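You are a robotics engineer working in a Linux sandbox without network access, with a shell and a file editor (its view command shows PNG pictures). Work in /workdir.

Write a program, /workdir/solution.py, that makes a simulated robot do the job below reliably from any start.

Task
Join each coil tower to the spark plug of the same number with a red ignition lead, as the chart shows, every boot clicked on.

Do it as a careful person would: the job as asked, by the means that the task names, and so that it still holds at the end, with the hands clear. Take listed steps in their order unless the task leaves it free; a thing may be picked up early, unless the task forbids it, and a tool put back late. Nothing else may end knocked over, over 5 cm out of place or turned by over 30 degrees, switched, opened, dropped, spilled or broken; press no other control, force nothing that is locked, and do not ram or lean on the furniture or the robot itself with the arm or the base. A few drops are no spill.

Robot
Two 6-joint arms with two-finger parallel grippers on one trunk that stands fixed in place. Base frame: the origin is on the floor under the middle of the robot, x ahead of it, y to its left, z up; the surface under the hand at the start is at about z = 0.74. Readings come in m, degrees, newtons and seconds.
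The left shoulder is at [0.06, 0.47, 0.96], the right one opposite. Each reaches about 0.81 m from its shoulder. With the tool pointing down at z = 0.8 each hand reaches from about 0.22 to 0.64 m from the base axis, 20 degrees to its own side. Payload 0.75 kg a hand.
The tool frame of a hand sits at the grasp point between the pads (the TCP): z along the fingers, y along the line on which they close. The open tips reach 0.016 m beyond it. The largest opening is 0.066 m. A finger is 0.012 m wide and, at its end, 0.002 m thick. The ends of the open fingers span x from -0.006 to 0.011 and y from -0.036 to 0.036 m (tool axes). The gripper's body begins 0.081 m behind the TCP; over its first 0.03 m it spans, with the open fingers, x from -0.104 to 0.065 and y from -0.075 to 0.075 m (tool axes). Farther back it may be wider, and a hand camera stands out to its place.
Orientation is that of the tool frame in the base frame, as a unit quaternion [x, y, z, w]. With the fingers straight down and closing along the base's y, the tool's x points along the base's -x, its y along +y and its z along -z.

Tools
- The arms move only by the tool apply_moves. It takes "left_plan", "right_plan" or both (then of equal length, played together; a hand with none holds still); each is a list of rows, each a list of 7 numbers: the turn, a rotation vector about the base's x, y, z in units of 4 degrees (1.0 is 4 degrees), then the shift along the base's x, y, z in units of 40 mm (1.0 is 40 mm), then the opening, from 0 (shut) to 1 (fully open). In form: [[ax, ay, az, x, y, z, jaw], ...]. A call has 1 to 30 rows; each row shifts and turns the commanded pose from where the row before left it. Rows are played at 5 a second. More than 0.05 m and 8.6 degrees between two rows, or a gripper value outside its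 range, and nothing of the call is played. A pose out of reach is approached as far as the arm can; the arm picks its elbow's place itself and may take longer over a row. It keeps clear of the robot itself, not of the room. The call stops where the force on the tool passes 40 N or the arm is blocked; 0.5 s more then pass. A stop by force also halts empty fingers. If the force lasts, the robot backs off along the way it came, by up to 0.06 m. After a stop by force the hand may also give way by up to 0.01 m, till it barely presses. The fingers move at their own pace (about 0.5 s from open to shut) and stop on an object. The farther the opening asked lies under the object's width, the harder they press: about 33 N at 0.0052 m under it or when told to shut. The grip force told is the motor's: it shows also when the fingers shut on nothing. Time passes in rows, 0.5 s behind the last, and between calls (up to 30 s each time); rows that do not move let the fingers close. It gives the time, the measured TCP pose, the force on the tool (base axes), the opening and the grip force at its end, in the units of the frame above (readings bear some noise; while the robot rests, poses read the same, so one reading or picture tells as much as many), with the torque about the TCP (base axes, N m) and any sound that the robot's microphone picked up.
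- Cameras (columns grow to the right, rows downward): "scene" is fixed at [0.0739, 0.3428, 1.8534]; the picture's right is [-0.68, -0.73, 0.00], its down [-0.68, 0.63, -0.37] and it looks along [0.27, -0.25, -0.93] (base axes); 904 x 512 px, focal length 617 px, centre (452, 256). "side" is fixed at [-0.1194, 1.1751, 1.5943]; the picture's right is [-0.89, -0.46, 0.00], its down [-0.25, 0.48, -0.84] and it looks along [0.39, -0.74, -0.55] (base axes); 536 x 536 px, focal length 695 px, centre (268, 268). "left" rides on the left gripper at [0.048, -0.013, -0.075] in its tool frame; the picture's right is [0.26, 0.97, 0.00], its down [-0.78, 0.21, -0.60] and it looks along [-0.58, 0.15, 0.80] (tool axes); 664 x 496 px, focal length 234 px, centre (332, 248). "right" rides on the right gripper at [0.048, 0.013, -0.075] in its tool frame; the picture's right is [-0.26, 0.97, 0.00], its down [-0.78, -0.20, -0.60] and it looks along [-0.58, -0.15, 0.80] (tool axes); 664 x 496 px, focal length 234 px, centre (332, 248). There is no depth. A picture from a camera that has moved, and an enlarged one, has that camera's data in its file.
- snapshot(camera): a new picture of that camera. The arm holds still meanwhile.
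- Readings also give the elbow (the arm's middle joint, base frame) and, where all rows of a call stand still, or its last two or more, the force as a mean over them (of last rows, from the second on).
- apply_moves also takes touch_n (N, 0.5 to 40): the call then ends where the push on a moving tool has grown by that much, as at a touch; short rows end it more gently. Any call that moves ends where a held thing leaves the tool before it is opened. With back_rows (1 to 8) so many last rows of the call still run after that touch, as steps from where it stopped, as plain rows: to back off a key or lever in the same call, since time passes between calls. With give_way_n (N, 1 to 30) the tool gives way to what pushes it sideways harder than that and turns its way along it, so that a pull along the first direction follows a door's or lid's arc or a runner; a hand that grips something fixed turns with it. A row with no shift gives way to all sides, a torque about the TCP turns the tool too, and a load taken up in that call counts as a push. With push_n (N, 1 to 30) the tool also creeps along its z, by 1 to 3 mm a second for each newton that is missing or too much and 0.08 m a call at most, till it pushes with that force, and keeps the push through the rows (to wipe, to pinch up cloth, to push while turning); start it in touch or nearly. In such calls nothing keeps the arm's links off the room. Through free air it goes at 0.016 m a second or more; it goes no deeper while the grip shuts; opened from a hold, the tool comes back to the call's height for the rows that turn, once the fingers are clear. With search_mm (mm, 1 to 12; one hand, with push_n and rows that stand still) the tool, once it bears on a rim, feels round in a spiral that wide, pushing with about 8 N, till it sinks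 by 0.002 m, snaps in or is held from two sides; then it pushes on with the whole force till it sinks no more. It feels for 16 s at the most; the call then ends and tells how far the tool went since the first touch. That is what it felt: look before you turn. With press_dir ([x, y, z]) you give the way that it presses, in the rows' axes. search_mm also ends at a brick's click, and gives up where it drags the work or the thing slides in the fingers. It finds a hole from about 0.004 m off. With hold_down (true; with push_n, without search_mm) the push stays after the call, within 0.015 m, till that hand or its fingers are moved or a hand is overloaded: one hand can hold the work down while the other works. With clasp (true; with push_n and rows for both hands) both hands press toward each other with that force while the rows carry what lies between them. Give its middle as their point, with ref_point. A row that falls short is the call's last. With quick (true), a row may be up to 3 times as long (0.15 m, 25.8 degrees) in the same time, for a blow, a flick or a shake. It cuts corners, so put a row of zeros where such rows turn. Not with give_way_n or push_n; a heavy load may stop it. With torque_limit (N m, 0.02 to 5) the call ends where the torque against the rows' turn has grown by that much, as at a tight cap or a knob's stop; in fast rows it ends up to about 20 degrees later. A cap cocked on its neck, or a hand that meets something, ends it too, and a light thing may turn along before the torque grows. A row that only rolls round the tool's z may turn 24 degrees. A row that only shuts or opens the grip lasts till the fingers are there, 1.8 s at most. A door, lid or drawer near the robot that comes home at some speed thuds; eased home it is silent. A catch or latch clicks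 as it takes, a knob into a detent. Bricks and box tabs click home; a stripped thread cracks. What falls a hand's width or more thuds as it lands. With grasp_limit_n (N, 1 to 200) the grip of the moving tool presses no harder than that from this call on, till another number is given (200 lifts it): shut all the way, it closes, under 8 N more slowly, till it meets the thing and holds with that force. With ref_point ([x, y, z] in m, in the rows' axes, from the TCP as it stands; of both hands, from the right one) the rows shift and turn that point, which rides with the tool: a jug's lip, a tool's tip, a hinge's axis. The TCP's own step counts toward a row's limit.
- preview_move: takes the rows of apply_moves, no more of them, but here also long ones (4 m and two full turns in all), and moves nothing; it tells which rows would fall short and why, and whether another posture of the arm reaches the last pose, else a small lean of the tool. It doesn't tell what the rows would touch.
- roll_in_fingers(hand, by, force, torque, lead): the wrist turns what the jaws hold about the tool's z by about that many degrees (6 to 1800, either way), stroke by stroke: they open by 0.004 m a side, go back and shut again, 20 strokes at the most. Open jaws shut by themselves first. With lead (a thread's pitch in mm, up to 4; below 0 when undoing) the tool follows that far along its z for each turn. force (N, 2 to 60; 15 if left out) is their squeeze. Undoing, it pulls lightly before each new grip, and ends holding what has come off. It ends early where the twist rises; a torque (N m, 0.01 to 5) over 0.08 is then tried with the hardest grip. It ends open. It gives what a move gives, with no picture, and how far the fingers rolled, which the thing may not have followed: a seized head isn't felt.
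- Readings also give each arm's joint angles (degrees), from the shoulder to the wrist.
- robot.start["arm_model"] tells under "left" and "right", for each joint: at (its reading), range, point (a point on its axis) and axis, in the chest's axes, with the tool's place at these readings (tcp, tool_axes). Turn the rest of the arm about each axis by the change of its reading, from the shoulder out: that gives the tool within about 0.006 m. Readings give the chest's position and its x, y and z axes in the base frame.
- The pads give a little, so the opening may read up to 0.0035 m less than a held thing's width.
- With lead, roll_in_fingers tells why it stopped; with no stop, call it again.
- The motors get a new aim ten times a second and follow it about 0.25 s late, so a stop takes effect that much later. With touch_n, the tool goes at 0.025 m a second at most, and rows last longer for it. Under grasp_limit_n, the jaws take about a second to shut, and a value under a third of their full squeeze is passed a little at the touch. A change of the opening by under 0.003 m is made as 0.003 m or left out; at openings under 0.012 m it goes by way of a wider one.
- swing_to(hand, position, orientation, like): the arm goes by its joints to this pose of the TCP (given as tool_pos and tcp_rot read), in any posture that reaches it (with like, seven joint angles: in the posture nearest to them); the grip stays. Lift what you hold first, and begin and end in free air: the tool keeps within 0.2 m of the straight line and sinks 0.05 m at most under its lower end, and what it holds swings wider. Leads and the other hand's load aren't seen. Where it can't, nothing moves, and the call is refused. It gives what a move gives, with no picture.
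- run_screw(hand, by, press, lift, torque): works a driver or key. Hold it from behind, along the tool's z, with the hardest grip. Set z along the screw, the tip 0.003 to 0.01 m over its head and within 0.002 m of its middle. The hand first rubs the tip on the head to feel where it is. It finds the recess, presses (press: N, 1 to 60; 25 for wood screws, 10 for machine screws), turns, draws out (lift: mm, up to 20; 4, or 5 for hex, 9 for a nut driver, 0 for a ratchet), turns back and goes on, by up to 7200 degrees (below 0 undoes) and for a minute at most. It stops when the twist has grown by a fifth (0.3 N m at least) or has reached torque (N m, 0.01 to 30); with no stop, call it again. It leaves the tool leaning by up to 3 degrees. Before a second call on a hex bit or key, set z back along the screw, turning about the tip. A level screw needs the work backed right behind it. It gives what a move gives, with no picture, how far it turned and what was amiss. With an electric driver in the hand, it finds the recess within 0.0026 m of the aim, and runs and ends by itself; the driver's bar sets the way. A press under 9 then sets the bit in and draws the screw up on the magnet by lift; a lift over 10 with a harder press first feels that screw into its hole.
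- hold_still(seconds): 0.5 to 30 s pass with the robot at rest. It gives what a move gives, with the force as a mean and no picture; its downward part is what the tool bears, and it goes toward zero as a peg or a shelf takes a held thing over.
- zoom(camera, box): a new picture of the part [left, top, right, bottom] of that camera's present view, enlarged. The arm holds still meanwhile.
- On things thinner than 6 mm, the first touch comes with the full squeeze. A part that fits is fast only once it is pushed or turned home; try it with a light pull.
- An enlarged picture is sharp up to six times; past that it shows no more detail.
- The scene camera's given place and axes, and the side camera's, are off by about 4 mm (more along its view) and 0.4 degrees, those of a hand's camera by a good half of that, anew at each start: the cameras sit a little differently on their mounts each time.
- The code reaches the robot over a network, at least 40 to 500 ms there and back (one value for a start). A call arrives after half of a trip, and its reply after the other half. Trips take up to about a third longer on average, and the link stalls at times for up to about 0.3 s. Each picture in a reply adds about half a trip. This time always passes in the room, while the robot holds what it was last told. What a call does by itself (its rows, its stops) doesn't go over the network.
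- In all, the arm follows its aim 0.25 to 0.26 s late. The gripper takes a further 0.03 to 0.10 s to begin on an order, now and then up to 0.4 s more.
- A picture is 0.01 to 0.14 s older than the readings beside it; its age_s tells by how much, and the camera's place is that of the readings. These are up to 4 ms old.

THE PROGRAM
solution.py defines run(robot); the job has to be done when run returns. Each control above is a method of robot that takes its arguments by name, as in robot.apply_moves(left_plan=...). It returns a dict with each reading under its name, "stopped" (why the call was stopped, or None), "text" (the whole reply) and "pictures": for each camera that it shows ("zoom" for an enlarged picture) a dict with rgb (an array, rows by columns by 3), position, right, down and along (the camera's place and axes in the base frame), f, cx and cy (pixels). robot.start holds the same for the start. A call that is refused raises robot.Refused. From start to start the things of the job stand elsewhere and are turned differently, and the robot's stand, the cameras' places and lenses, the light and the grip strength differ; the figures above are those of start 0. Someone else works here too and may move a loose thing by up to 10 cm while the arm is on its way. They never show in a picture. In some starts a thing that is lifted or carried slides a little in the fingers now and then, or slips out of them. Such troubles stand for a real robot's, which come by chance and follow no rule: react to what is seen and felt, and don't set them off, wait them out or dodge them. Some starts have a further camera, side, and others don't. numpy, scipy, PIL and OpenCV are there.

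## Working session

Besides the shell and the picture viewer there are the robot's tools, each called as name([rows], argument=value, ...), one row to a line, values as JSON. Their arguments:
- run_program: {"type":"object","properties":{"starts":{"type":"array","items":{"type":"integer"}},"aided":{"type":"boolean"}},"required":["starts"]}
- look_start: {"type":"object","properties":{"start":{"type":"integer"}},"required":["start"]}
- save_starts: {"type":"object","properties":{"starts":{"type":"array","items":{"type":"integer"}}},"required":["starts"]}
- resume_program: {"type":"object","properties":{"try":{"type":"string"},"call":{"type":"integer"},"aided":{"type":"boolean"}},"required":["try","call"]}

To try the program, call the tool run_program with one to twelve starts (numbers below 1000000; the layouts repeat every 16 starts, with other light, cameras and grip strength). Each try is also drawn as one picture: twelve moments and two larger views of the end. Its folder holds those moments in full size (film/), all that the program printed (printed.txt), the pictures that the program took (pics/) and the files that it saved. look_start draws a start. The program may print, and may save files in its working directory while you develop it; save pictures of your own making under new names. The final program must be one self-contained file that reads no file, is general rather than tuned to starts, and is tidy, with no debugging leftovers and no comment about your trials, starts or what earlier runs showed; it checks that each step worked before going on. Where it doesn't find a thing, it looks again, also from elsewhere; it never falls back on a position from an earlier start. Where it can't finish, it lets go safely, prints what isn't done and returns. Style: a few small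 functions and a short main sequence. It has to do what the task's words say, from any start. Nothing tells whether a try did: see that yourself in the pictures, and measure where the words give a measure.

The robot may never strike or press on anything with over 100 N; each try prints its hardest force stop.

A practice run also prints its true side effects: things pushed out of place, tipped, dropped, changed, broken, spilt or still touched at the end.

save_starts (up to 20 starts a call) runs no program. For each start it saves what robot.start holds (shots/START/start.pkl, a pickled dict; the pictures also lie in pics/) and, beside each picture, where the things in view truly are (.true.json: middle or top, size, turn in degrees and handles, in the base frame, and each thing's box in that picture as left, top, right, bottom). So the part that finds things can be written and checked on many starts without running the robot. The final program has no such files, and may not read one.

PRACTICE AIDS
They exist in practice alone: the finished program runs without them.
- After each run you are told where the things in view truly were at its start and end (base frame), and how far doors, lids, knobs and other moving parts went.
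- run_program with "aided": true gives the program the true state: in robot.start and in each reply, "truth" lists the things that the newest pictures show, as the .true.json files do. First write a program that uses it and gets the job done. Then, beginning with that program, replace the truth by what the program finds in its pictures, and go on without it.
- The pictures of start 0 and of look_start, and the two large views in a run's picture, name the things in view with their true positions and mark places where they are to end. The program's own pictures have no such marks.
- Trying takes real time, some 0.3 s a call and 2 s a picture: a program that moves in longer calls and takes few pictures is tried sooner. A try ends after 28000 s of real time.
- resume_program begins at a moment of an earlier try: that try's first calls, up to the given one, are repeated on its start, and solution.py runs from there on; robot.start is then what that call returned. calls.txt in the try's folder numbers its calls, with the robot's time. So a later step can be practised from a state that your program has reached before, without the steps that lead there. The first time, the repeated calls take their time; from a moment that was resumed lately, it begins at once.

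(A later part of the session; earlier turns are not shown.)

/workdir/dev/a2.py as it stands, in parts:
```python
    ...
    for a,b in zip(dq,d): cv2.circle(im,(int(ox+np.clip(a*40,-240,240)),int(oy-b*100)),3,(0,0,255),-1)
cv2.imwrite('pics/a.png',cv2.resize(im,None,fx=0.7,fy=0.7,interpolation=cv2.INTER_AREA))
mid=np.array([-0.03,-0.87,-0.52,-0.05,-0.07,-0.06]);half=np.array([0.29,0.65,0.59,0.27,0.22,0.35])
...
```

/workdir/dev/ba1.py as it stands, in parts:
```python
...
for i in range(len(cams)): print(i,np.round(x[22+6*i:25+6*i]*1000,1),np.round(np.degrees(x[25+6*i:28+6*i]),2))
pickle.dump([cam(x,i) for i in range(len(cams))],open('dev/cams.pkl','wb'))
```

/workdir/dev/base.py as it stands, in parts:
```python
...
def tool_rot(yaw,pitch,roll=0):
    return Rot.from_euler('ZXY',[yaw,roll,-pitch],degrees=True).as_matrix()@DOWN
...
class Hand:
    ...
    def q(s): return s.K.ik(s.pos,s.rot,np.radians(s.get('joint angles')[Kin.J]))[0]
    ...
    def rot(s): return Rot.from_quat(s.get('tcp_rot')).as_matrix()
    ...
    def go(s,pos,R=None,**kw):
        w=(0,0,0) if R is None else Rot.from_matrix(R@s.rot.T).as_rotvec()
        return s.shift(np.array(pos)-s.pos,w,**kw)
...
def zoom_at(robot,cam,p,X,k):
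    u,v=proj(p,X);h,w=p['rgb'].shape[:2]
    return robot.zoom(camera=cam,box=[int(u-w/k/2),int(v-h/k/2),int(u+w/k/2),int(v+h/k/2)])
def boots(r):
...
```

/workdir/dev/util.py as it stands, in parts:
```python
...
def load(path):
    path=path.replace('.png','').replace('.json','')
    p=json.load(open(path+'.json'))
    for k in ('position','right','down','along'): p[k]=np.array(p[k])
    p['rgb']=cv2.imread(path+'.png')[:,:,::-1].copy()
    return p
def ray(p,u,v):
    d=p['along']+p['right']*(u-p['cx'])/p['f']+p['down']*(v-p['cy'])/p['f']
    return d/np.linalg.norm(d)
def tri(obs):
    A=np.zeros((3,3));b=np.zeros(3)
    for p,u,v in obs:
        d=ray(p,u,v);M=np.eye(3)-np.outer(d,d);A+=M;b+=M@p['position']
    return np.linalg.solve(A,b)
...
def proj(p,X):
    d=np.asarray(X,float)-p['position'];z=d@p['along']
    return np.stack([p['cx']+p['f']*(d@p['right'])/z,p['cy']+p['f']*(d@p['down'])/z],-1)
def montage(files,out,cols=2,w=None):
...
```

```bash
cd /workdir; cat > dev/ba2.py <<'E'
import sys; sys.path.insert(0,'dev')
from util import *
np.set_printoptions(precision=1,suppress=True,linewidth=200)
C=pickle.load(open('dev/cams.pkl','rb'));k=664/440
O={0:(0,0),1:(440,0),2:(880,0),3:(1320,0),4:(0,328),5:(440,328),6:(880,328),7:(1320,328),8:(0,656),9:(440,656)}
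def o(i,u,v): return (C[i],(u-O[i][0]+.5)*k,(v-O[i][1]+.5)*k) if i<10 else (C[i],u,v)
for n,l in {'red top-left front':[o(7,1599,581),o(10,91,347)],'base front-left top':[o(0,281,173),o(1,727,200),o(2,1173,168),o(3,1583,172),o(4,298,556),o(7,1606,429)],
 'base front-left bot':[o(0,278,167),o(1,724,194),o(2,1171,163),o(3,1582,167)],
 'red top-right front':[o(6,961,618),o(11,520,18)],'lid fl':[o(10,253,367),o(12,128,279),o(7,1557,494)],'lid bl':[o(10,202,313),o(12,47,257)],'lid fr':[o(10,453,209),o(12,279,143),o(8,259,804),o(9,634,892)],
 'blk fl':[o(11,243,346),o(5,661,583),o(8,180,811),o(9,560,885),o(6,1210,588)],'blk fr':[o(11,547,110),o(6,959,576)],'blk bl':[o(11,202,306),o(8,179,834),o(9,557,912)],
 'blk fl bot':[o(11,260,436),o(5,676,448),o(8,191,745)],'label tl':[o(10,320,172),o(12,134,119),o(8,305,865),o(9,673,949)],'label br':[o(11,324,195),o(8,83,841),o(9,490,912)]}.items():
    X=tri(l);print(n,X*1000,[np.hypot(*(proj(p,X)-(u,v))).round(1) for p,u,v in l])
def rect(p,f,u,v,s=4):
    U,V=np.meshgrid(u,v);q=proj(p,f(U,V)/1000).astype(np.float32)-.5
    im=cv2.remap(p['rgb'][:,:,::-1].copy(),q[...,0],q[...,1],cv2.INTER_LINEAR)
    im=(255*(im/255.)**0.7).astype(np.uint8)
    for a in range(-300,300,10):
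        i=np.argmin(abs(u-a));j=np.argmin(abs(v-a))
        if abs(u[i]-a)<.2: cv2.line(im,(i,0),(i,12),(0,255,255));im[::6,i]=(0,255,255);cv2.putText(im,str(a),(i-10,24),0,.35,(0,255,255))
        if abs(v[j]-a)<.2: im[j,::6]=(0,255,255);cv2.putText(im,str(a),(0,j+4),0,.35,(0,255,255))
    return im
a=rect(C[2],lambda U,V:np.stack([U*0+26.6,U,V],-1),np.arange(220,90,-.2),np.arange(115,-5,-.2))
b=rect(C[5],lambda U,V:np.stack([U*0+50.5,U,V],-1),np.arange(30,-90,-.2),np.arange(115,-5,-.2))
c=rect(C[10],lambda U,V:np.stack([V,U,U*0+55],-1),np.arange(152,118,-.1),np.arange(52,-8,-.1))
d=rect(C[11],lambda U,V:np.stack([V,U,U*0+54],-1),np.arange(-98,-132,-.1),np.arange(52,-8,-.1))
cv2.imwrite('pics/a.png',np.hstack([a,b,c,d]))
E
python3 dev/ba2.py
```

```text
red top-left front [ 82.4 213.6 127.2] [np.float64(1.7), np.float64(1.7)]
base front-left top [ 23.6 214.3   9.8] [np.float64(2.6), np.float64(0.5), np.float64(2.6), np.float64(1.7), np.float64(2.7), np.float64(2.6)]
base front-left bot [ 24.4 213.4   4.4] [np.float64(0.6), np.float64(2.6), np.float64(3.7), np.float64(2.5)]
red top-right front [  84.  -193.4  123.7] [np.float64(0.6), np.float64(0.8)]
lid fl [ 39.1 168.9 106.5] [np.float64(1.2), np.float64(0.1), np.float64(1.1)]
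lid bl [ 74.  169.3 106. ] [np.float64(0.7), np.float64(0.7)]
lid fr [ 40.6  59.6 106.2] [np.float64(3.7), np.float64(1.9), np.float64(2.5), np.float64(2.5)]
blk fl [53.6  0.4 99. ] [np.float64(5.4), np.float64(4.3), np.float64(8.2), np.float64(5.7), np.float64(3.6)]
blk fr [  52.2 -180.7   99. ] [np.float64(0.6), np.float64(0.5)]
blk bl [80.2 -1.  99.6] [np.float64(0.9), np.float64(2.2), np.float64(1.6)]
blk fl bot [ 63.9  -5.  -11.1] [np.float64(4.2), np.float64(2.1), np.float64(1.9)]
label tl [ 83.2  94.2 122.7] [np.float64(1.0), np.float64(0.9), np.float64(0.6), np.float64(0.8)]
label br [ 84.6 -68.8 104.5] [np.float64(15.4), np.float64(14.3), np.float64(28.8)]
```

View /workdir/pics/a.png

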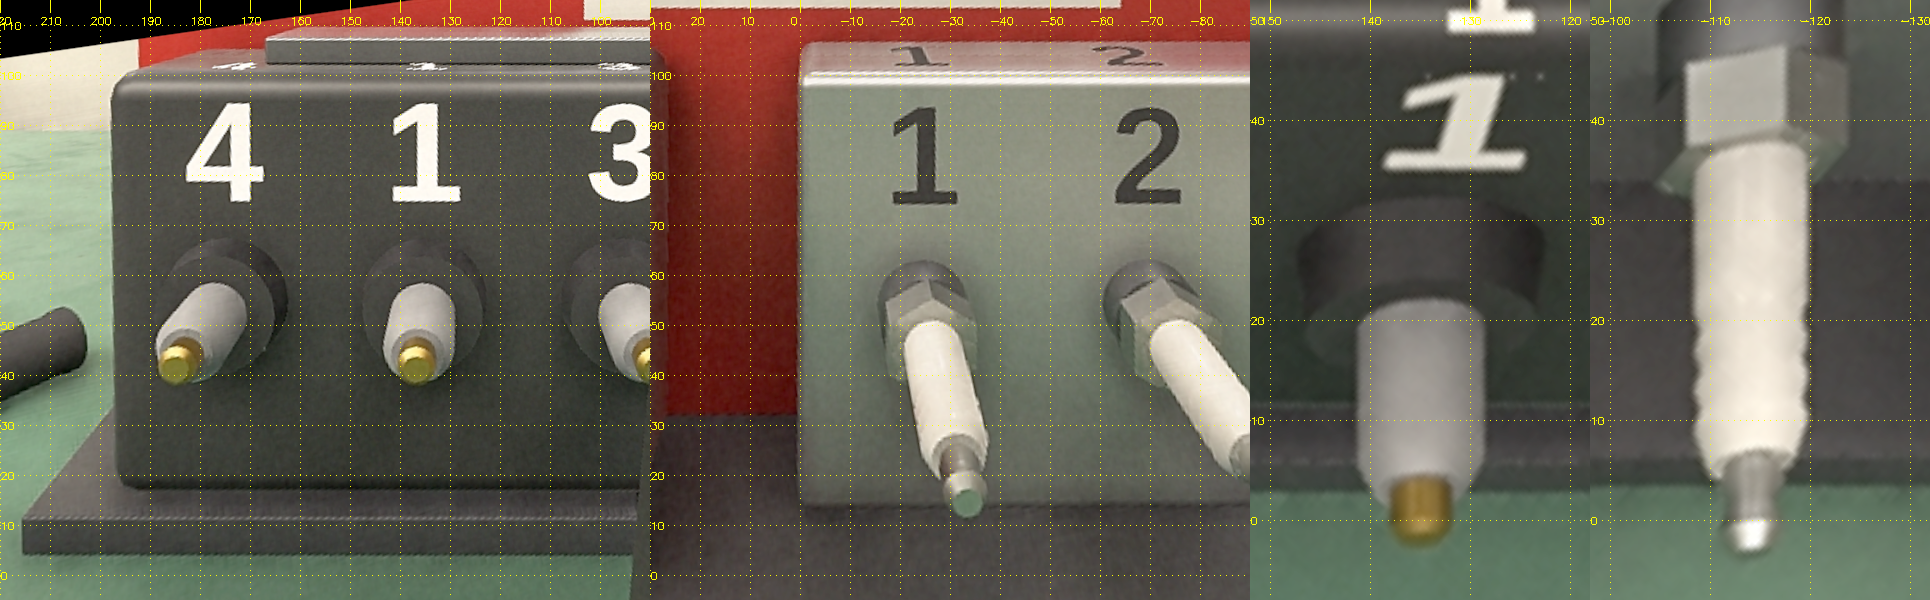

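```bash
cd /workdir
cat > dev/e4.py <<'E'
def run(robot):
    st={'r':robot.start}; L=Hand(robot,'left',st); R=Hand(robot,'right',st)
    R.go([0.28,-0.4,1.0])
    def shot(H,X,k,tag):
        r=robot.snapshot(camera=H.name) if H.name not in st else None
        if r: p=r['pictures'][H.name]; st[H.name]=[H.rot.T@(p['position']-H.pos)]+[H.rot.T@p[a] for a in('right','down','along')]; st['p']=p
        c=st[H.name]; p=dict(st['p'],position=H.pos+H.rot@c[0],right=H.rot@c[1],down=H.rot@c[2],along=H.rot@c[3])
        zoom_at(robot,H.name,p,X,k); print(tag,H.pos)
    L.go([0.44,0.2,0.90],tool_rot(0,15))
    for x,ypr,X,k in [([0.47,0.22,0.83],(0,15),[0.52,0.225,0.80],3),([0.47,0.14,0.83],(0,15),[0.52,0.145,0.80],3),([0.47,0.18,0.80],(0,20),[0.52,0.18,0.80],2.5),
        ([0.46,0.22,0.83],(-30,15),[0.52,0.18,0.80],3),([0.48,0.03,0.83],(-10,20),[0.53,0.02,0.80],3),([0.50,0.24,0.87],(-50,0),[0.51,0.24,0.79],4),([0.49,0.08,0.87],(-50,10),[0.52,0.04,0.79],4)]:
        L.go(x,tool_rot(*ypr)); L.go(x,tool_rot(*ypr)); shot(L,X,k,'rig')
    L.go([0.45,0.2,0.92],tool_rot(0,15)); L.go([0.58,0.40,0.92],tool_rot(0,0))
    for x,ypr in [([0.61,0.38,0.83],(-29,15)),([0.60,0.37,0.84],(-110,0)),([0.60,0.39,0.84],(40,0)),([0.60,0.37,0.90],(-29,-10))]:
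        L.go(x,tool_rot(*ypr)); L.go(x,tool_rot(*ypr)); shot(L,[0.62,0.372,0.75],5,'grey'); shot(L,[0.585,0.318,0.75],4,'black')
    L.go([0.5,0.4,0.95],tool_rot(0,15)); L.go([0.3,0.4,1.0],tool_rot(0,15))
    R.go([0.44,-0.07,0.9],tool_rot(0,15))
    for x,ypr,X,k in [([0.47,-0.07,0.83],(0,15),[0.53,-0.07,0.80],3),([0.47,-0.02,0.82],(10,20),[0.53,-0.02,0.80],3),([0.50,-0.11,0.87],(50,0),[0.52,-0.095,0.79],4)]:
        R.go(x,tool_rot(*ypr)); R.go(x,tool_rot(*ypr)); shot(R,X,k,'rig')
    R.go([0.3,-0.4,1.0],tool_rot(0,15))
    L.go([0.44,0.19,0.86],tool_rot(0,20))
    rng=np.random.default_rng(1)
    for i in range(24):
        x=np.array([0.46,0.19,0.815])+rng.uniform(-1,1,3)*[0.015,0.012,0.008]
        L.go(x,tool_rot(0,20)); robot.zoom(camera='left',box=[200,150,465,348])
E
cat dev/base.py dev/e4.py > solution.py
```

```text
(no output)
```

run_program(starts=[0])

```text
start 0: the program crashed; ended at 40 s after 38 calls; force stops 0; side effects: none; picture: runs/006_start0/film.png
truly, at the start (base frame, m): red ignition lead middle [0.447, 0.582, 0.746]; grey coil boot middle [0.584, 0.53, 0.751], turned 82.0 degrees; black plug boot middle [0.591, 0.567, 0.75], turned 73.0 degrees; red ignition lead middle [0.476, 0.415, 0.744]; grey coil boot middle [0.62, 0.372, 0.75], turned -119.0 degrees; black plug boot middle [0.585, 0.318, 0.749], turned -119.0 degrees; red ignition lead middle [0.316, -0.101, 0.746]; grey coil boot middle [0.472, -0.12, 0.75], turned -109.0 degrees; black plug boot middle [0.423, -0.202, 0.75], turned -118.0 degrees; red ignition lead middle [0.422, -0.192, 0.744]; grey coil boot middle [0.572, -0.174, 0.75], turned -96.0 degrees; black plug boot middle [0.559, -0.237, 0.749], turned -94.0 degrees
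truly, at the end (base frame, m): red ignition lead middle [0.447, 0.582, 0.746]; grey coil boot middle [0.584, 0.53, 0.751], turned 82.0 degrees; black plug boot middle [0.591, 0.567, 0.75], turned 73.0 degrees; red ignition lead middle [0.476, 0.415, 0.744]; grey coil boot middle [0.62, 0.372, 0.75], turned -119.0 degrees; black plug boot middle [0.585, 0.318, 0.749], turned -119.0 degrees; red ignition lead middle [0.316, -0.101, 0.746]; grey coil boot middle [0.472, -0.12, 0.75], turned -109.0 degrees; black plug boot middle [0.423, -0.202, 0.75], turned -118.0 degrees; red ignition lead middle [0.422, -0.192, 0.744]; grey coil boot middle [0.572, -0.174, 0.75], turned -96.0 degrees; black plug boot middle [0.559, -0.237, 0.749], turned -94.0 degrees; ignition lead chart middle [0.78, 0.059, 0.873], turned -86.0 degrees
rig [0.4685 0.2208 0.826 ]
rig [0.4717 0.1415 0.8317]
rig [0.4691 0.1784 0.8009]
rig [0.461  0.2248 0.8313]
rig [0.4793 0.0271 0.8307]
rig [0.5006 0.2436 0.8705]
rig [0.4875 0.076  0.8703]
grey [0.6072 0.3793 0.8264]
black [0.6072 0.3793 0.8264]
grey [0.6007 0.3691 0.8309]
black [0.6007 0.3691 0.8309]
grey [0.5984 0.3912 0.8284]
Traceback (most recent call last):
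  File "solution.py", line 93, in run
    L.go(x,tool_rot(*ypr)); L.go(x,tool_rot(*ypr)); shot(L,[0.62,0.372,0.75],5,'grey'); shot(L,[0.585,0.318,0.75],4,'black')
                                                                                        ~~~~^^^^^^^^^^^^^^^^^^^^^^^^^^^^^^^^
  File "solution.py", line 86, in shot
    zoom_at(robot,H.name,p,X,k); print(tag,H.pos)
    ~~~~~~~^^^^^^^^^^^^^^^^^^^^
  File "solution.py", line 54, in zoom_at
    return robot.zoom(camera=cam,box=[int(u-w/k/2),int(v-h/k/2),int(u+w/k/2),int(v+h/k/2)])
           ~~~~~~~~~~^^^^^^^^^^^^^^^^^^^^^^^^^^^^^^^^^^^^^^^^^^^^^^^^^^^^^^^^^^^^^^^^^^^^^^
Refused: -38 is not a number from 0 to 496
```

```bash
cd /workdir; d=$(ls -d runs/* | tail -1); python3 -c "
import sys; sys.path.insert(0,'dev')
from util import *
f=sorted(glob.glob('$d/pics/*zoom.png'))
montage(f[:20],'pics/b.png',5,380)
"
```

```text
(no output)
```

View /workdir/pics/b.png

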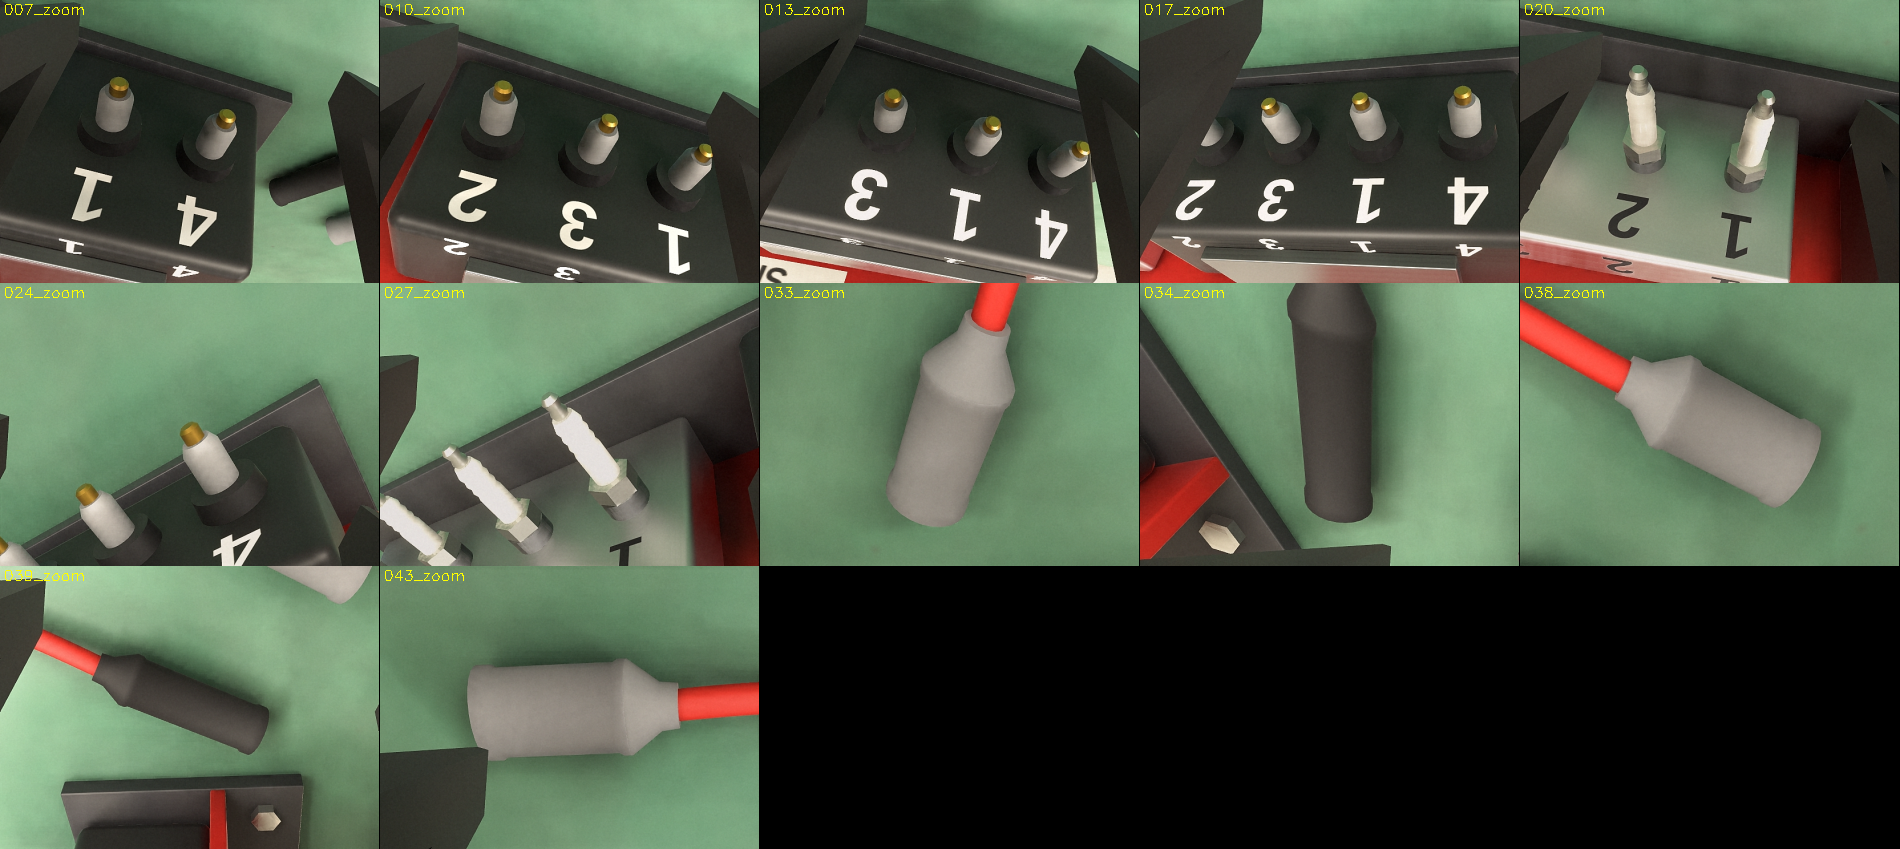

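```bash
cd /workdir; python3 - <<'E'
s=open('dev/base.py').read()
s=s.replace("u,v=proj(p,X);h,w=p['rgb'].shape[:2]\n","u,v=proj(p,X);h,w=p['rgb'].shape[:2];u=np.clip(u,w/k/2,w-w/k/2);v=np.clip(v,h/k/2,h-h/k/2)\n")
open('dev/base.py','w').write(s)
s=open('dev/e4.py').read()
a=s.index("    L.go([0.44,0.2,0.90]");b=s.index("    L.go([0.5,0.4,0.95]")
s=s[:a]+s[b:].replace("L.go([0.5,0.4,0.95],tool_rot(0,15)); ","")
open('dev/e4.py','w').write(s)
E
cat dev/base.py dev/e4.py > solution.py
```

```text
(no output)
```

run_program(starts=[0], aided=true)

```text
start 0: the program ran to its end; ended at 43 s after 63 calls; force stops 0; side effects: none; picture: runs/007_start0/film.png
truly, at the start (base frame, m): red ignition lead middle [0.447, 0.582, 0.746]; grey coil boot middle [0.584, 0.53, 0.751], turned 82.0 degrees; black plug boot middle [0.591, 0.567, 0.75], turned 73.0 degrees; red ignition lead middle [0.476, 0.415, 0.744]; grey coil boot middle [0.62, 0.372, 0.75], turned -119.0 degrees; black plug boot middle [0.585, 0.318, 0.749], turned -119.0 degrees; red ignition lead middle [0.316, -0.101, 0.746]; grey coil boot middle [0.472, -0.12, 0.75], turned -109.0 degrees; black plug boot middle [0.423, -0.202, 0.75], turned -118.0 degrees; red ignition lead middle [0.422, -0.192, 0.744]; grey coil boot middle [0.572, -0.174, 0.75], turned -96.0 degrees; black plug boot middle [0.559, -0.237, 0.749], turned -94.0 degrees
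truly, at the end (base frame, m): red ignition lead middle [0.447, 0.582, 0.746]; grey coil boot middle [0.584, 0.53, 0.751], turned 82.0 degrees; black plug boot middle [0.591, 0.567, 0.75], turned 73.0 degrees; red ignition lead middle [0.476, 0.415, 0.744]; grey coil boot middle [0.62, 0.372, 0.75], turned -119.0 degrees; black plug boot middle [0.585, 0.318, 0.749], turned -119.0 degrees; red ignition lead middle [0.316, -0.101, 0.746]; grey coil boot middle [0.472, -0.12, 0.75], turned -109.0 degrees; black plug boot middle [0.423, -0.202, 0.75], turned -118.0 degrees; red ignition lead middle [0.422, -0.192, 0.744]; grey coil boot middle [0.572, -0.174, 0.75], turned -96.0 degrees; black plug boot middle [0.559, -0.237, 0.749], turned -94.0 degrees; ignition lead chart middle [0.78, 0.059, 0.873], turned -86.0 degrees
rig [ 0.47   -0.0679  0.8304]
rig [ 0.4726 -0.0198  0.8174]
rig [ 0.5012 -0.1082  0.8725]
```

```bash
cd /workdir; cat > dev/ba3.py <<'E'
import sys; sys.path.insert(0,'dev')
from util import *
np.set_printoptions(precision=1,suppress=True,linewidth=200)
C=pickle.load(open('dev/cams.pkl','rb'))
def rect(p,f,u,v):
    U,V=np.meshgrid(u,v);q=proj(p,f(U,V)/1000).astype(np.float32)-.5
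    return cv2.remap(p['rgb'],q[...,0],q[...,1],cv2.INTER_CUBIC)
out=[]
for n,ci,Y in [(1,2,135),(2,4,55),(3,2,95),(4,1,175)]:
    u=np.arange(Y+12,Y-12,-.05);v=np.arange(96.5,72.5,-.05)
    im=rect(C[ci],lambda U,V:np.stack([U*0+26.6,U,V],-1),u,v);g=cv2.GaussianBlur(im.mean(2),(0,0),1.5)
    g=(g/255)**1.0;m=(g>(np.percentile(g,30)+np.percentile(g,92))/2).astype(np.uint8)
    c=max(cv2.findContours(m,cv2.RETR_EXTERNAL,cv2.CHAIN_APPROX_NONE)[0],key=len)
    a=cv2.approxPolyDP(c,3.5,True)[:,0]
    P=np.c_[Y-u[a[:,0]],v[a[:,1]]-84.5];print(n,P.min(0),P.max(0),len(P));print(np.round(P,1).tolist())
    cv2.polylines(im,[a],True,(0,0,255));out.append(im[::2,::2])
# boot profiles
for f,a,b,L,r in [('038',(0,0),0,44,0),('043',0,0,44,0),('039',0,0,60,0)]:
    p=load(f'runs/006_start0/pics/{f}_zoom');x=p['rgb'].astype(float)
    g=(x[...,1]-x[...,0])/(x.sum(2)+30);m=((g<0.03)&(g>-0.1)).astype(np.uint8)
    m=cv2.morphologyEx(m,cv2.MORPH_OPEN,np.ones((5,5)));n,l,st,ce=cv2.connectedComponentsWithStats(m)
    c=ce[1+np.argmin(np.hypot(*(ce[1:]-(330,240)).T))]
    # virtual camera looking at the boot
    d=ray(p,*c);e1=np.cross(p['down'],d);e1/=np.linalg.norm(e1);e2=np.cross(d,e1)
    U,V=np.meshgrid(np.arange(-240,240),np.arange(-120,120))
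    th=np.radians({'038':-150,'043':-3,'039':-158}[f]);f1=np.cos(th)*e1+np.sin(th)*e2;f2=np.cross(d,f1)
    q=proj(p,p['position']+d+(U[...,None]*f1+V[...,None]*f2)/1100).astype(np.float32)
    out.append(cv2.remap(p['rgb'],q[...,0],q[...,1],cv2.INTER_CUBIC)[:,:,::-1])
cv2.imwrite('pics/a.png',np.vstack([np.hstack(out[:4]+[np.zeros((240,480,3),np.uint8)]),np.hstack(out[4:])]))
E
python3 dev/ba3.py
```

```text
1 [-6.4 -9.7] [7.  9.9] 19
[[-1.6, 9.7], [-6.1, 6.9], [-6.3, 6.6], [-6.3, 3.9], [-5.9, 3.7], [-2.0, 6.3], [-1.6, 6.1], [-1.6, -6.5], [-6.2, -6.7], [-6.4, -7.0], [-6.4, -9.4], [-5.3, -9.7], [6.8, -9.5], [7.0, -9.3], [6.8, -6.8], [3.7, -6.8], [2.4, -6.5], [2.4, 9.7], [1.6, 9.9]]
2 [ -7.1 -10. ] [6.3 9.7] 32
[[-3.9, 8.9], [-5.8, 7.1], [-6.6, 5.4], [-6.7, 4.1], [-3.1, 3.9], [-2.5, 5.4], [-1.9, 6.0], [-0.2, 6.6], [0.9, 6.4], [1.8, 5.8], [2.3, 4.5], [2.2, 3.6], [1.6, 2.2], [0.8, 1.3], [-4.0, -2.9], [-6.0, -5.4], [-7.1, -7.5], [-7.1, -9.8], [6.2, -10.0], [6.3, -7.0], [6.1, -6.7], [-2.0, -6.8], [-2.4, -6.6], [-1.1, -4.9], [4.0, -0.6], [5.5, 1.5], [6.0, 2.9], [6.1, 4.8], [5.4, 7.3], [3.7, 8.8], [2.0, 9.4], [-0.9, 9.7]]
3 [-7.3 -9.7] [6.5 9.9] 51
[[-0.6, 9.9], [-3.7, 9.2], [-5.0, 8.4], [-6.3, 6.8], [-6.9, 4.7], [-6.8, 4.5], [-3.2, 4.2], [-2.6, 5.7], [-2.1, 6.3], [-1.1, 6.7], [0.2, 6.7], [1.6, 5.9], [2.1, 4.8], [2.1, 3.8], [1.6, 2.7], [1.2, 2.3], [0.2, 1.9], [-2.3, 1.8], [-2.5, -0.8], [-2.2, -1.3], [0.4, -1.5], [1.9, -2.3], [2.5, -3.4], [2.5, -4.4], [2.2, -5.2], [1.3, -6.2], [-0.8, -6.6], [-2.6, -5.8], [-3.5, -3.7], [-6.8, -4.0], [-7.3, -4.2], [-7.3, -4.6], [-6.5, -6.9], [-4.5, -8.7], [-2.0, -9.6], [0.7, -9.7], [3.6, -9.0], [4.6, -8.3], [6.1, -6.2], [6.5, -3.7], [6.1, -2.2], [5.0, -0.9], [3.8, -0.1], [2.5, 0.2], [4.2, 1.1], [5.2, 2.0], [5.9, 3.6], [6.1, 4.9], [5.6, 6.9], [4.3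, 8.6], [2.4, 9.5]]
4 [-7.7 -9.8] [7.7 9.9] 16
[[0.9, 9.9], [-7.5, -2.6], [-7.7, -5.6], [-6.5, -5.8], [1.1, -5.7], [1.3, -9.7], [4.8, -9.8], [5.0, -6.0], [5.2, -5.7], [7.4, -5.7], [7.6, -5.5], [7.7, -3.4], [7.5, -2.8], [5.0, -2.7], [5.2, 9.6], [4.5, 9.9]]
```

View /workdir/pics/a.png

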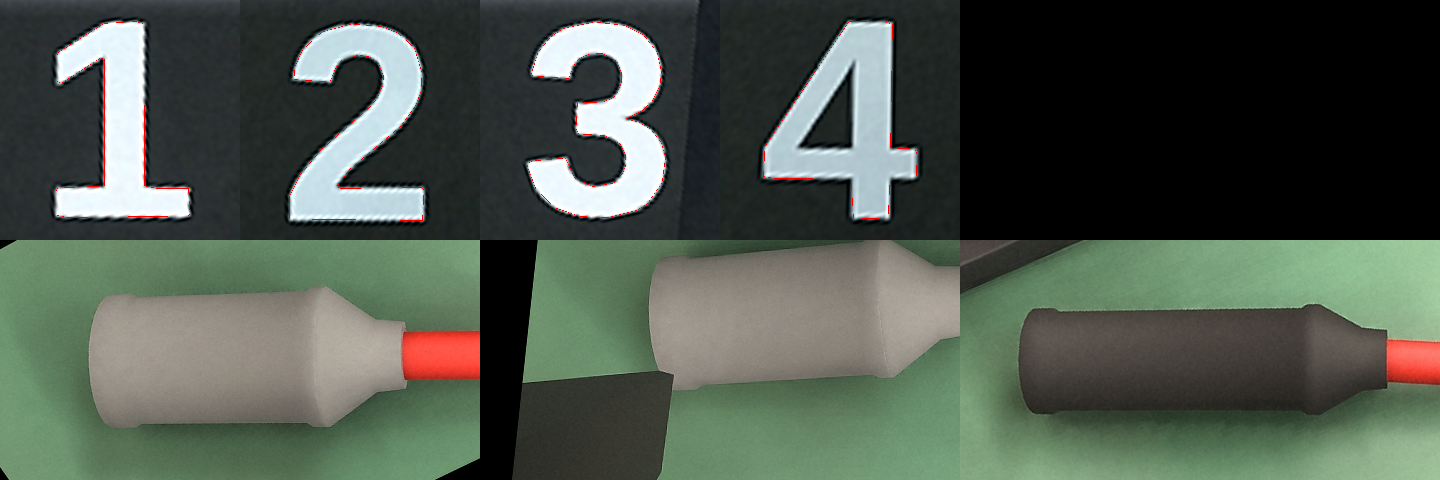

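```bash
cd /workdir; python3 -c "
import sys; sys.path.insert(0,'dev')
from util import *
from scipy.spatial.transform import Rotation as Rot
np.set_printoptions(precision=4,suppress=True,linewidth=200)
acc=[]
for i in range(16):
    s=pickle.load(open(f'shots/{i}/start.pkl','rb'));p=s['pictures']['left'];R=Rot.from_quat(s['left_tcp_rot']).as_matrix()
    if i<5: print(R.T@(p['position']-s['left_tool_pos']),R.T@p['right'],R.T@p['down'],R.T@p['along'],p['f'])
    acc.append(p['rgb'].astype(float).mean(2))
p=s['pictures']['right'];R=Rot.from_quat(s['right_tcp_rot']).as_matrix();print(R.T@(p['position']-s['right_tool_pos']),R.T@p['right'],R.T@p['down'],R.T@p['along'],p['f'])
im=np.stack([np.clip(a/90,0,1)*255 for a in acc[1:4]],-1).astype(np.uint8)
def g(f): return (255*(cv2.imread(f)/255.)**0.55).astype(np.uint8)
ims=[im,g('runs/003_start0/pics/004_left.png'),g('runs/003_start0/pics/007_left.png'),g('runs/003_start0/pics/016_left.png')]
ims=[cv2.resize(x[146:],None,fx=1.5,fy=1.5,interpolation=cv2.INTER_CUBIC) for x in ims]
cv2.imwrite('pics/a.png',np.vstack([np.hstack(ims[:2]),np.hstack(ims[2:])]))
"
```

```text
[ 0.0469 -0.0123 -0.0754] [0.256  0.9667 0.0014] [-0.7756  0.2062 -0.5965] [-0.5771  0.1516  0.8025] 234.0
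[ 0.0469 -0.0126 -0.0755] [0.2581 0.9661 0.0009] [-0.776   0.2079 -0.5954] [-0.5754  0.1529  0.8034] 234.0
[ 0.0466 -0.0122 -0.0753] [0.2571 0.9664 0.0006] [-0.7761  0.2069 -0.5956] [-0.5758  0.1528  0.8033] 234.0
[ 0.0467 -0.0124 -0.0755] [ 0.2562  0.9666 -0.0002] [-0.7763  0.2056 -0.596 ] [-0.576   0.1529  0.803 ] 234.0
[ 0.0467 -0.0124 -0.0754] [0.2568 0.9665 0.0015] [-0.775   0.2067 -0.597 ] [-0.5773  0.1521  0.8021] 234.0
[ 0.047   0.0122 -0.0744] [-0.2564  0.9666  0.0009] [-0.7761 -0.2053 -0.5963] [-0.5762 -0.1535  0.8028] 234.0
```

View /workdir/pics/a.png

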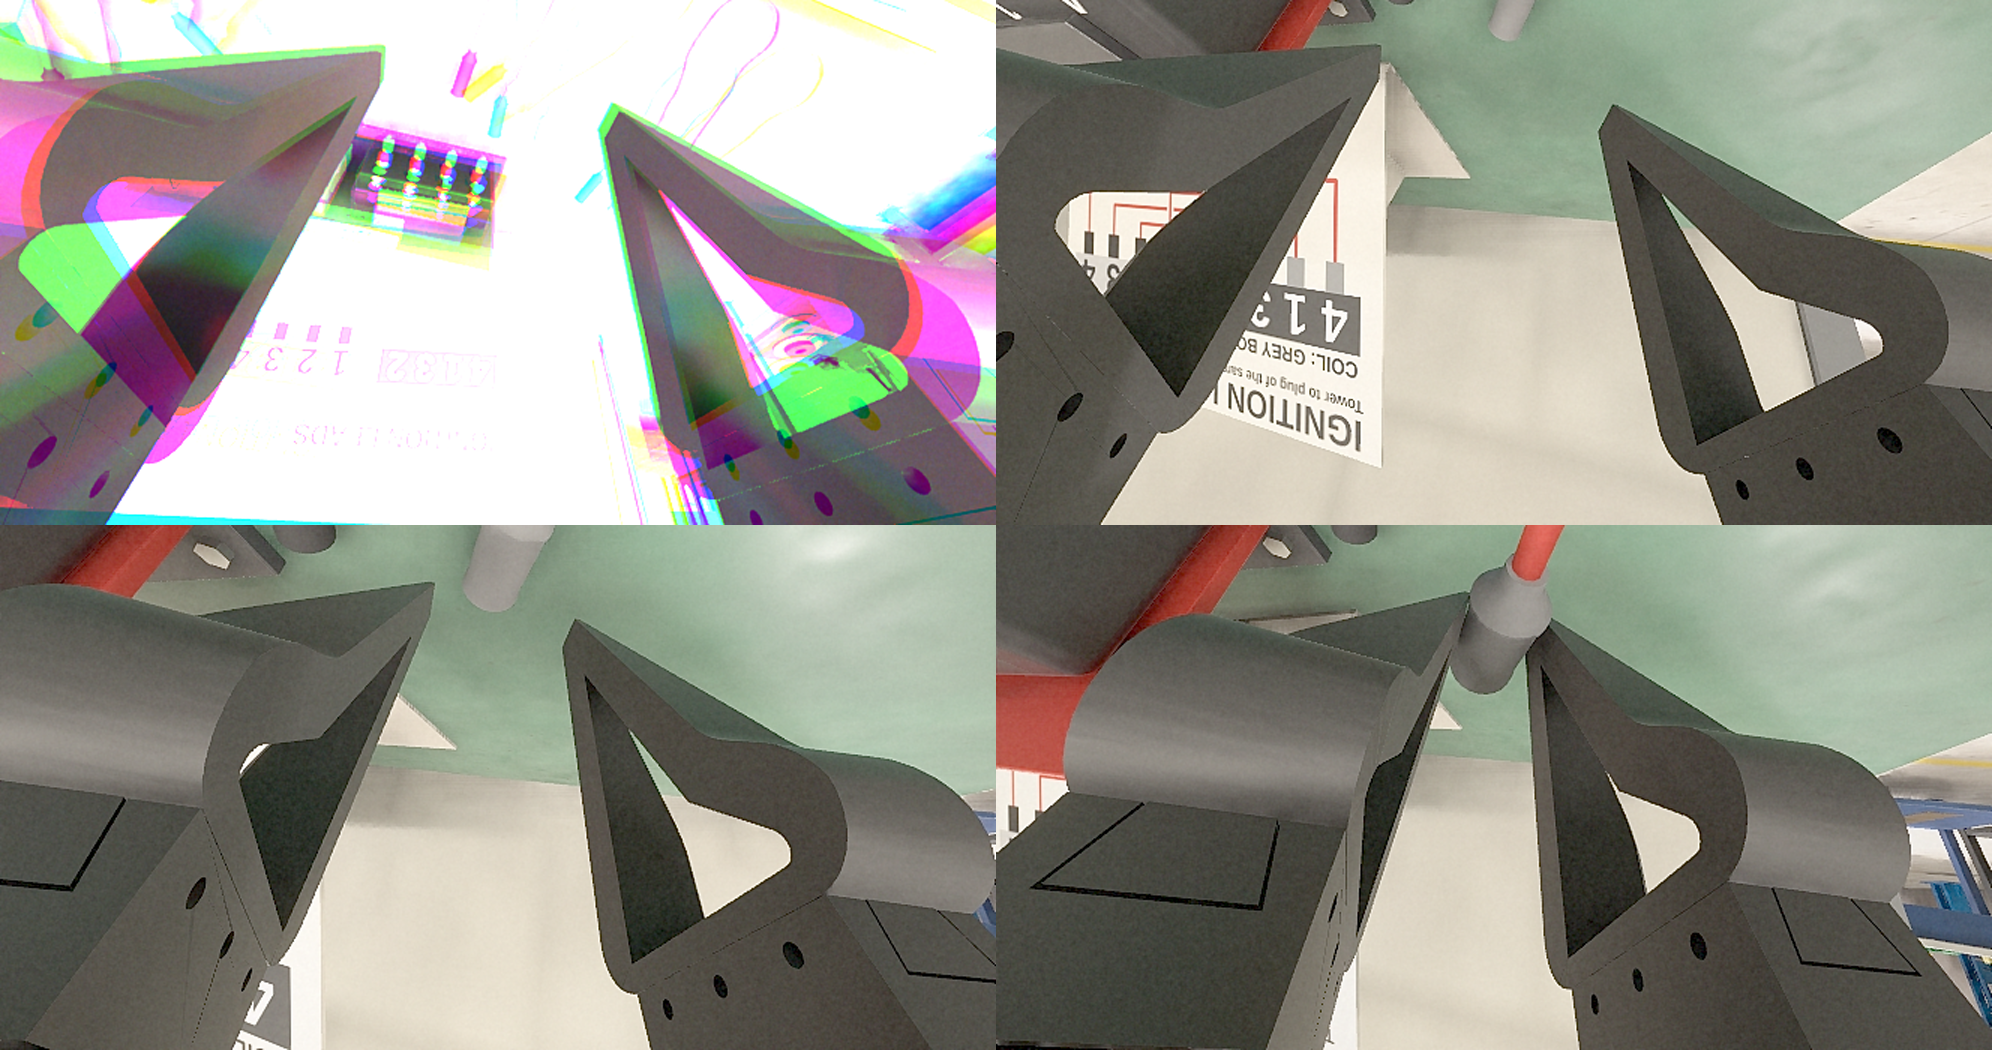

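```bash
cd /workdir; cat > dev/ba4.py <<'E'
import sys; sys.path.insert(0,'dev')
from util import *
from scipy.optimize import least_squares
np.set_printoptions(precision=1,suppress=True,linewidth=200)
cam=dict(position=np.array([46.8,-12.4,-75.4]),right=np.array([.2568,.9665,.0008]),down=np.array([-.7758,.2066,-.5961]),along=np.array([-.5764,.1524,.8028]),f=234,cx=332,cy=248)
I={'B':(996,0,66),'C':(0,525,40),'D':(996,525,18.7)}
P={'tip+':[('B',-1,1381,45),('B',1,1614,104),('C',-1,433,583),('C',1,577,619)],
'tip-':[('B',-1,1381,76),('B',1,1599,135),('C',-1,432,610),('C',1,563,648)],
'apex':[('B',-1,1351,97),('B',1,1628,160),('C',-1,411,637),('C',1,585,676),('D',1,1543,668)],
'bottom':[('B',-1,1178,396),('B',1,1697,445),('C',-1,283,931),('C',1,632,963),('D',1,1570,956)],
'front':[('B',-1,1195,415),('B',1,1662,445),('C',-1,290,940),('C',1,603,965),('D',1,1544,958)],
'neck':[('B',1,1708,474),('C',1,639,993),('D',1,1573,989),('B',-1,1157,432),('C',-1,268,962)],
'notch':[('B',-1,1220,108),('C',-1,335,657),('C',1,710,737),('B',1,1778,222),('D',1,1634,722)],
'rootin':[('B',1,1926,385),('C',1,829,895),('D',1,1731,881),('C',-1,204,807),('D',-1,1345,827)],
'rootout':[('C',1,978,912),('D',1,1893,901),('D',-1,1080,793)],
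'hole':[('B',1,1890,441),('C',1,794,955),('D',1,1698,946),('B',-1,1003,347),('C',-1,196,893)]}
def res(x):
    c=dict(cam,position=cam['position']+[0,x[0],0]);r=[]
    for i,(n,l) in enumerate(P.items()):
        X=x[1+3*i:4+3*i]
        for k,s,u,v in l:
            ox,oy,w=I[k];r+=list(proj(c,[X[0],s*(w/2+X[1]),X[2]])-((u-ox+.5)/1.5,(v-oy+.5)/1.5+146))
    return np.r_[r,x[2]*3,x[5]*3,x[8]*3,x[11]*3]
r=least_squares(res,np.r_[0,[0,0,-20]*len(P)]);print(r.x[0],np.abs(r.fun).max())
for i,n in enumerate(P): print(n,r.x[1+3*i:4+3*i])
c=dict(cam,position=cam['position']+[0,r.x[0],0])
def ony(k,s,u,v,y):
    ox,oy,w=I[k];d=ray(c,(u-ox+.5)/1.5,(v-oy+.5)/1.5+146);return c['position']+d*(s*(w/2+y)-c['position'][1])/d[1]
for uv in [(1800,228),(1850,240),(1900,265),(1935,295),(1949,330),(1943,362)]: print('knuckle',ony('B',1,*uv,0))
for y in (10,15,20): print('blade outer',y,ony('B',-1,1040,68,y),ony('D',-1,1292,633,y),ony('C',1,805,747,y))
E
python3 dev/ba4.py
```

```text
-0.37682742712172923 14.009071515618864
tip+ [ 8.6  0.  13.5]
tip- [-0.5 -0.3 13.3]
apex [ 3.5  0.8 -6.5]
bottom [-12.7   4.7 -58.3]
front [-28.9   8.2 -54.8]
neck [-17.5   7.2 -60.7]
notch [ 19.    5.7 -39.6]
rootin [ 19.    7.9 -60.5]
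rootout [ 20.   25.2 -60.9]
hole [ 11.8   7.7 -63.4]
knuckle [ 24.   33.  -45.7]
knuckle [ 27.1  33.  -50.1]
knuckle [ 28.7  33.  -54.4]
knuckle [ 28.9  33.  -57.7]
knuckle [ 27.5  33.  -60.2]
knuckle [ 25.3  33.  -61.8]
blade outer 10 [ 27.8 -43.  -50.5] [ 37.2 -19.4 -61.9] [ 26.   30.  -47.2]
blade outer 15 [ 24.6 -48.  -46.3] [ 29.9 -24.4 -51.7] [ 23.6  35.  -43.9]
blade outer 20 [ 21.5 -53.  -42.2] [ 22.6 -29.4 -41.5] [ 21.2  40.  -40.6]
```

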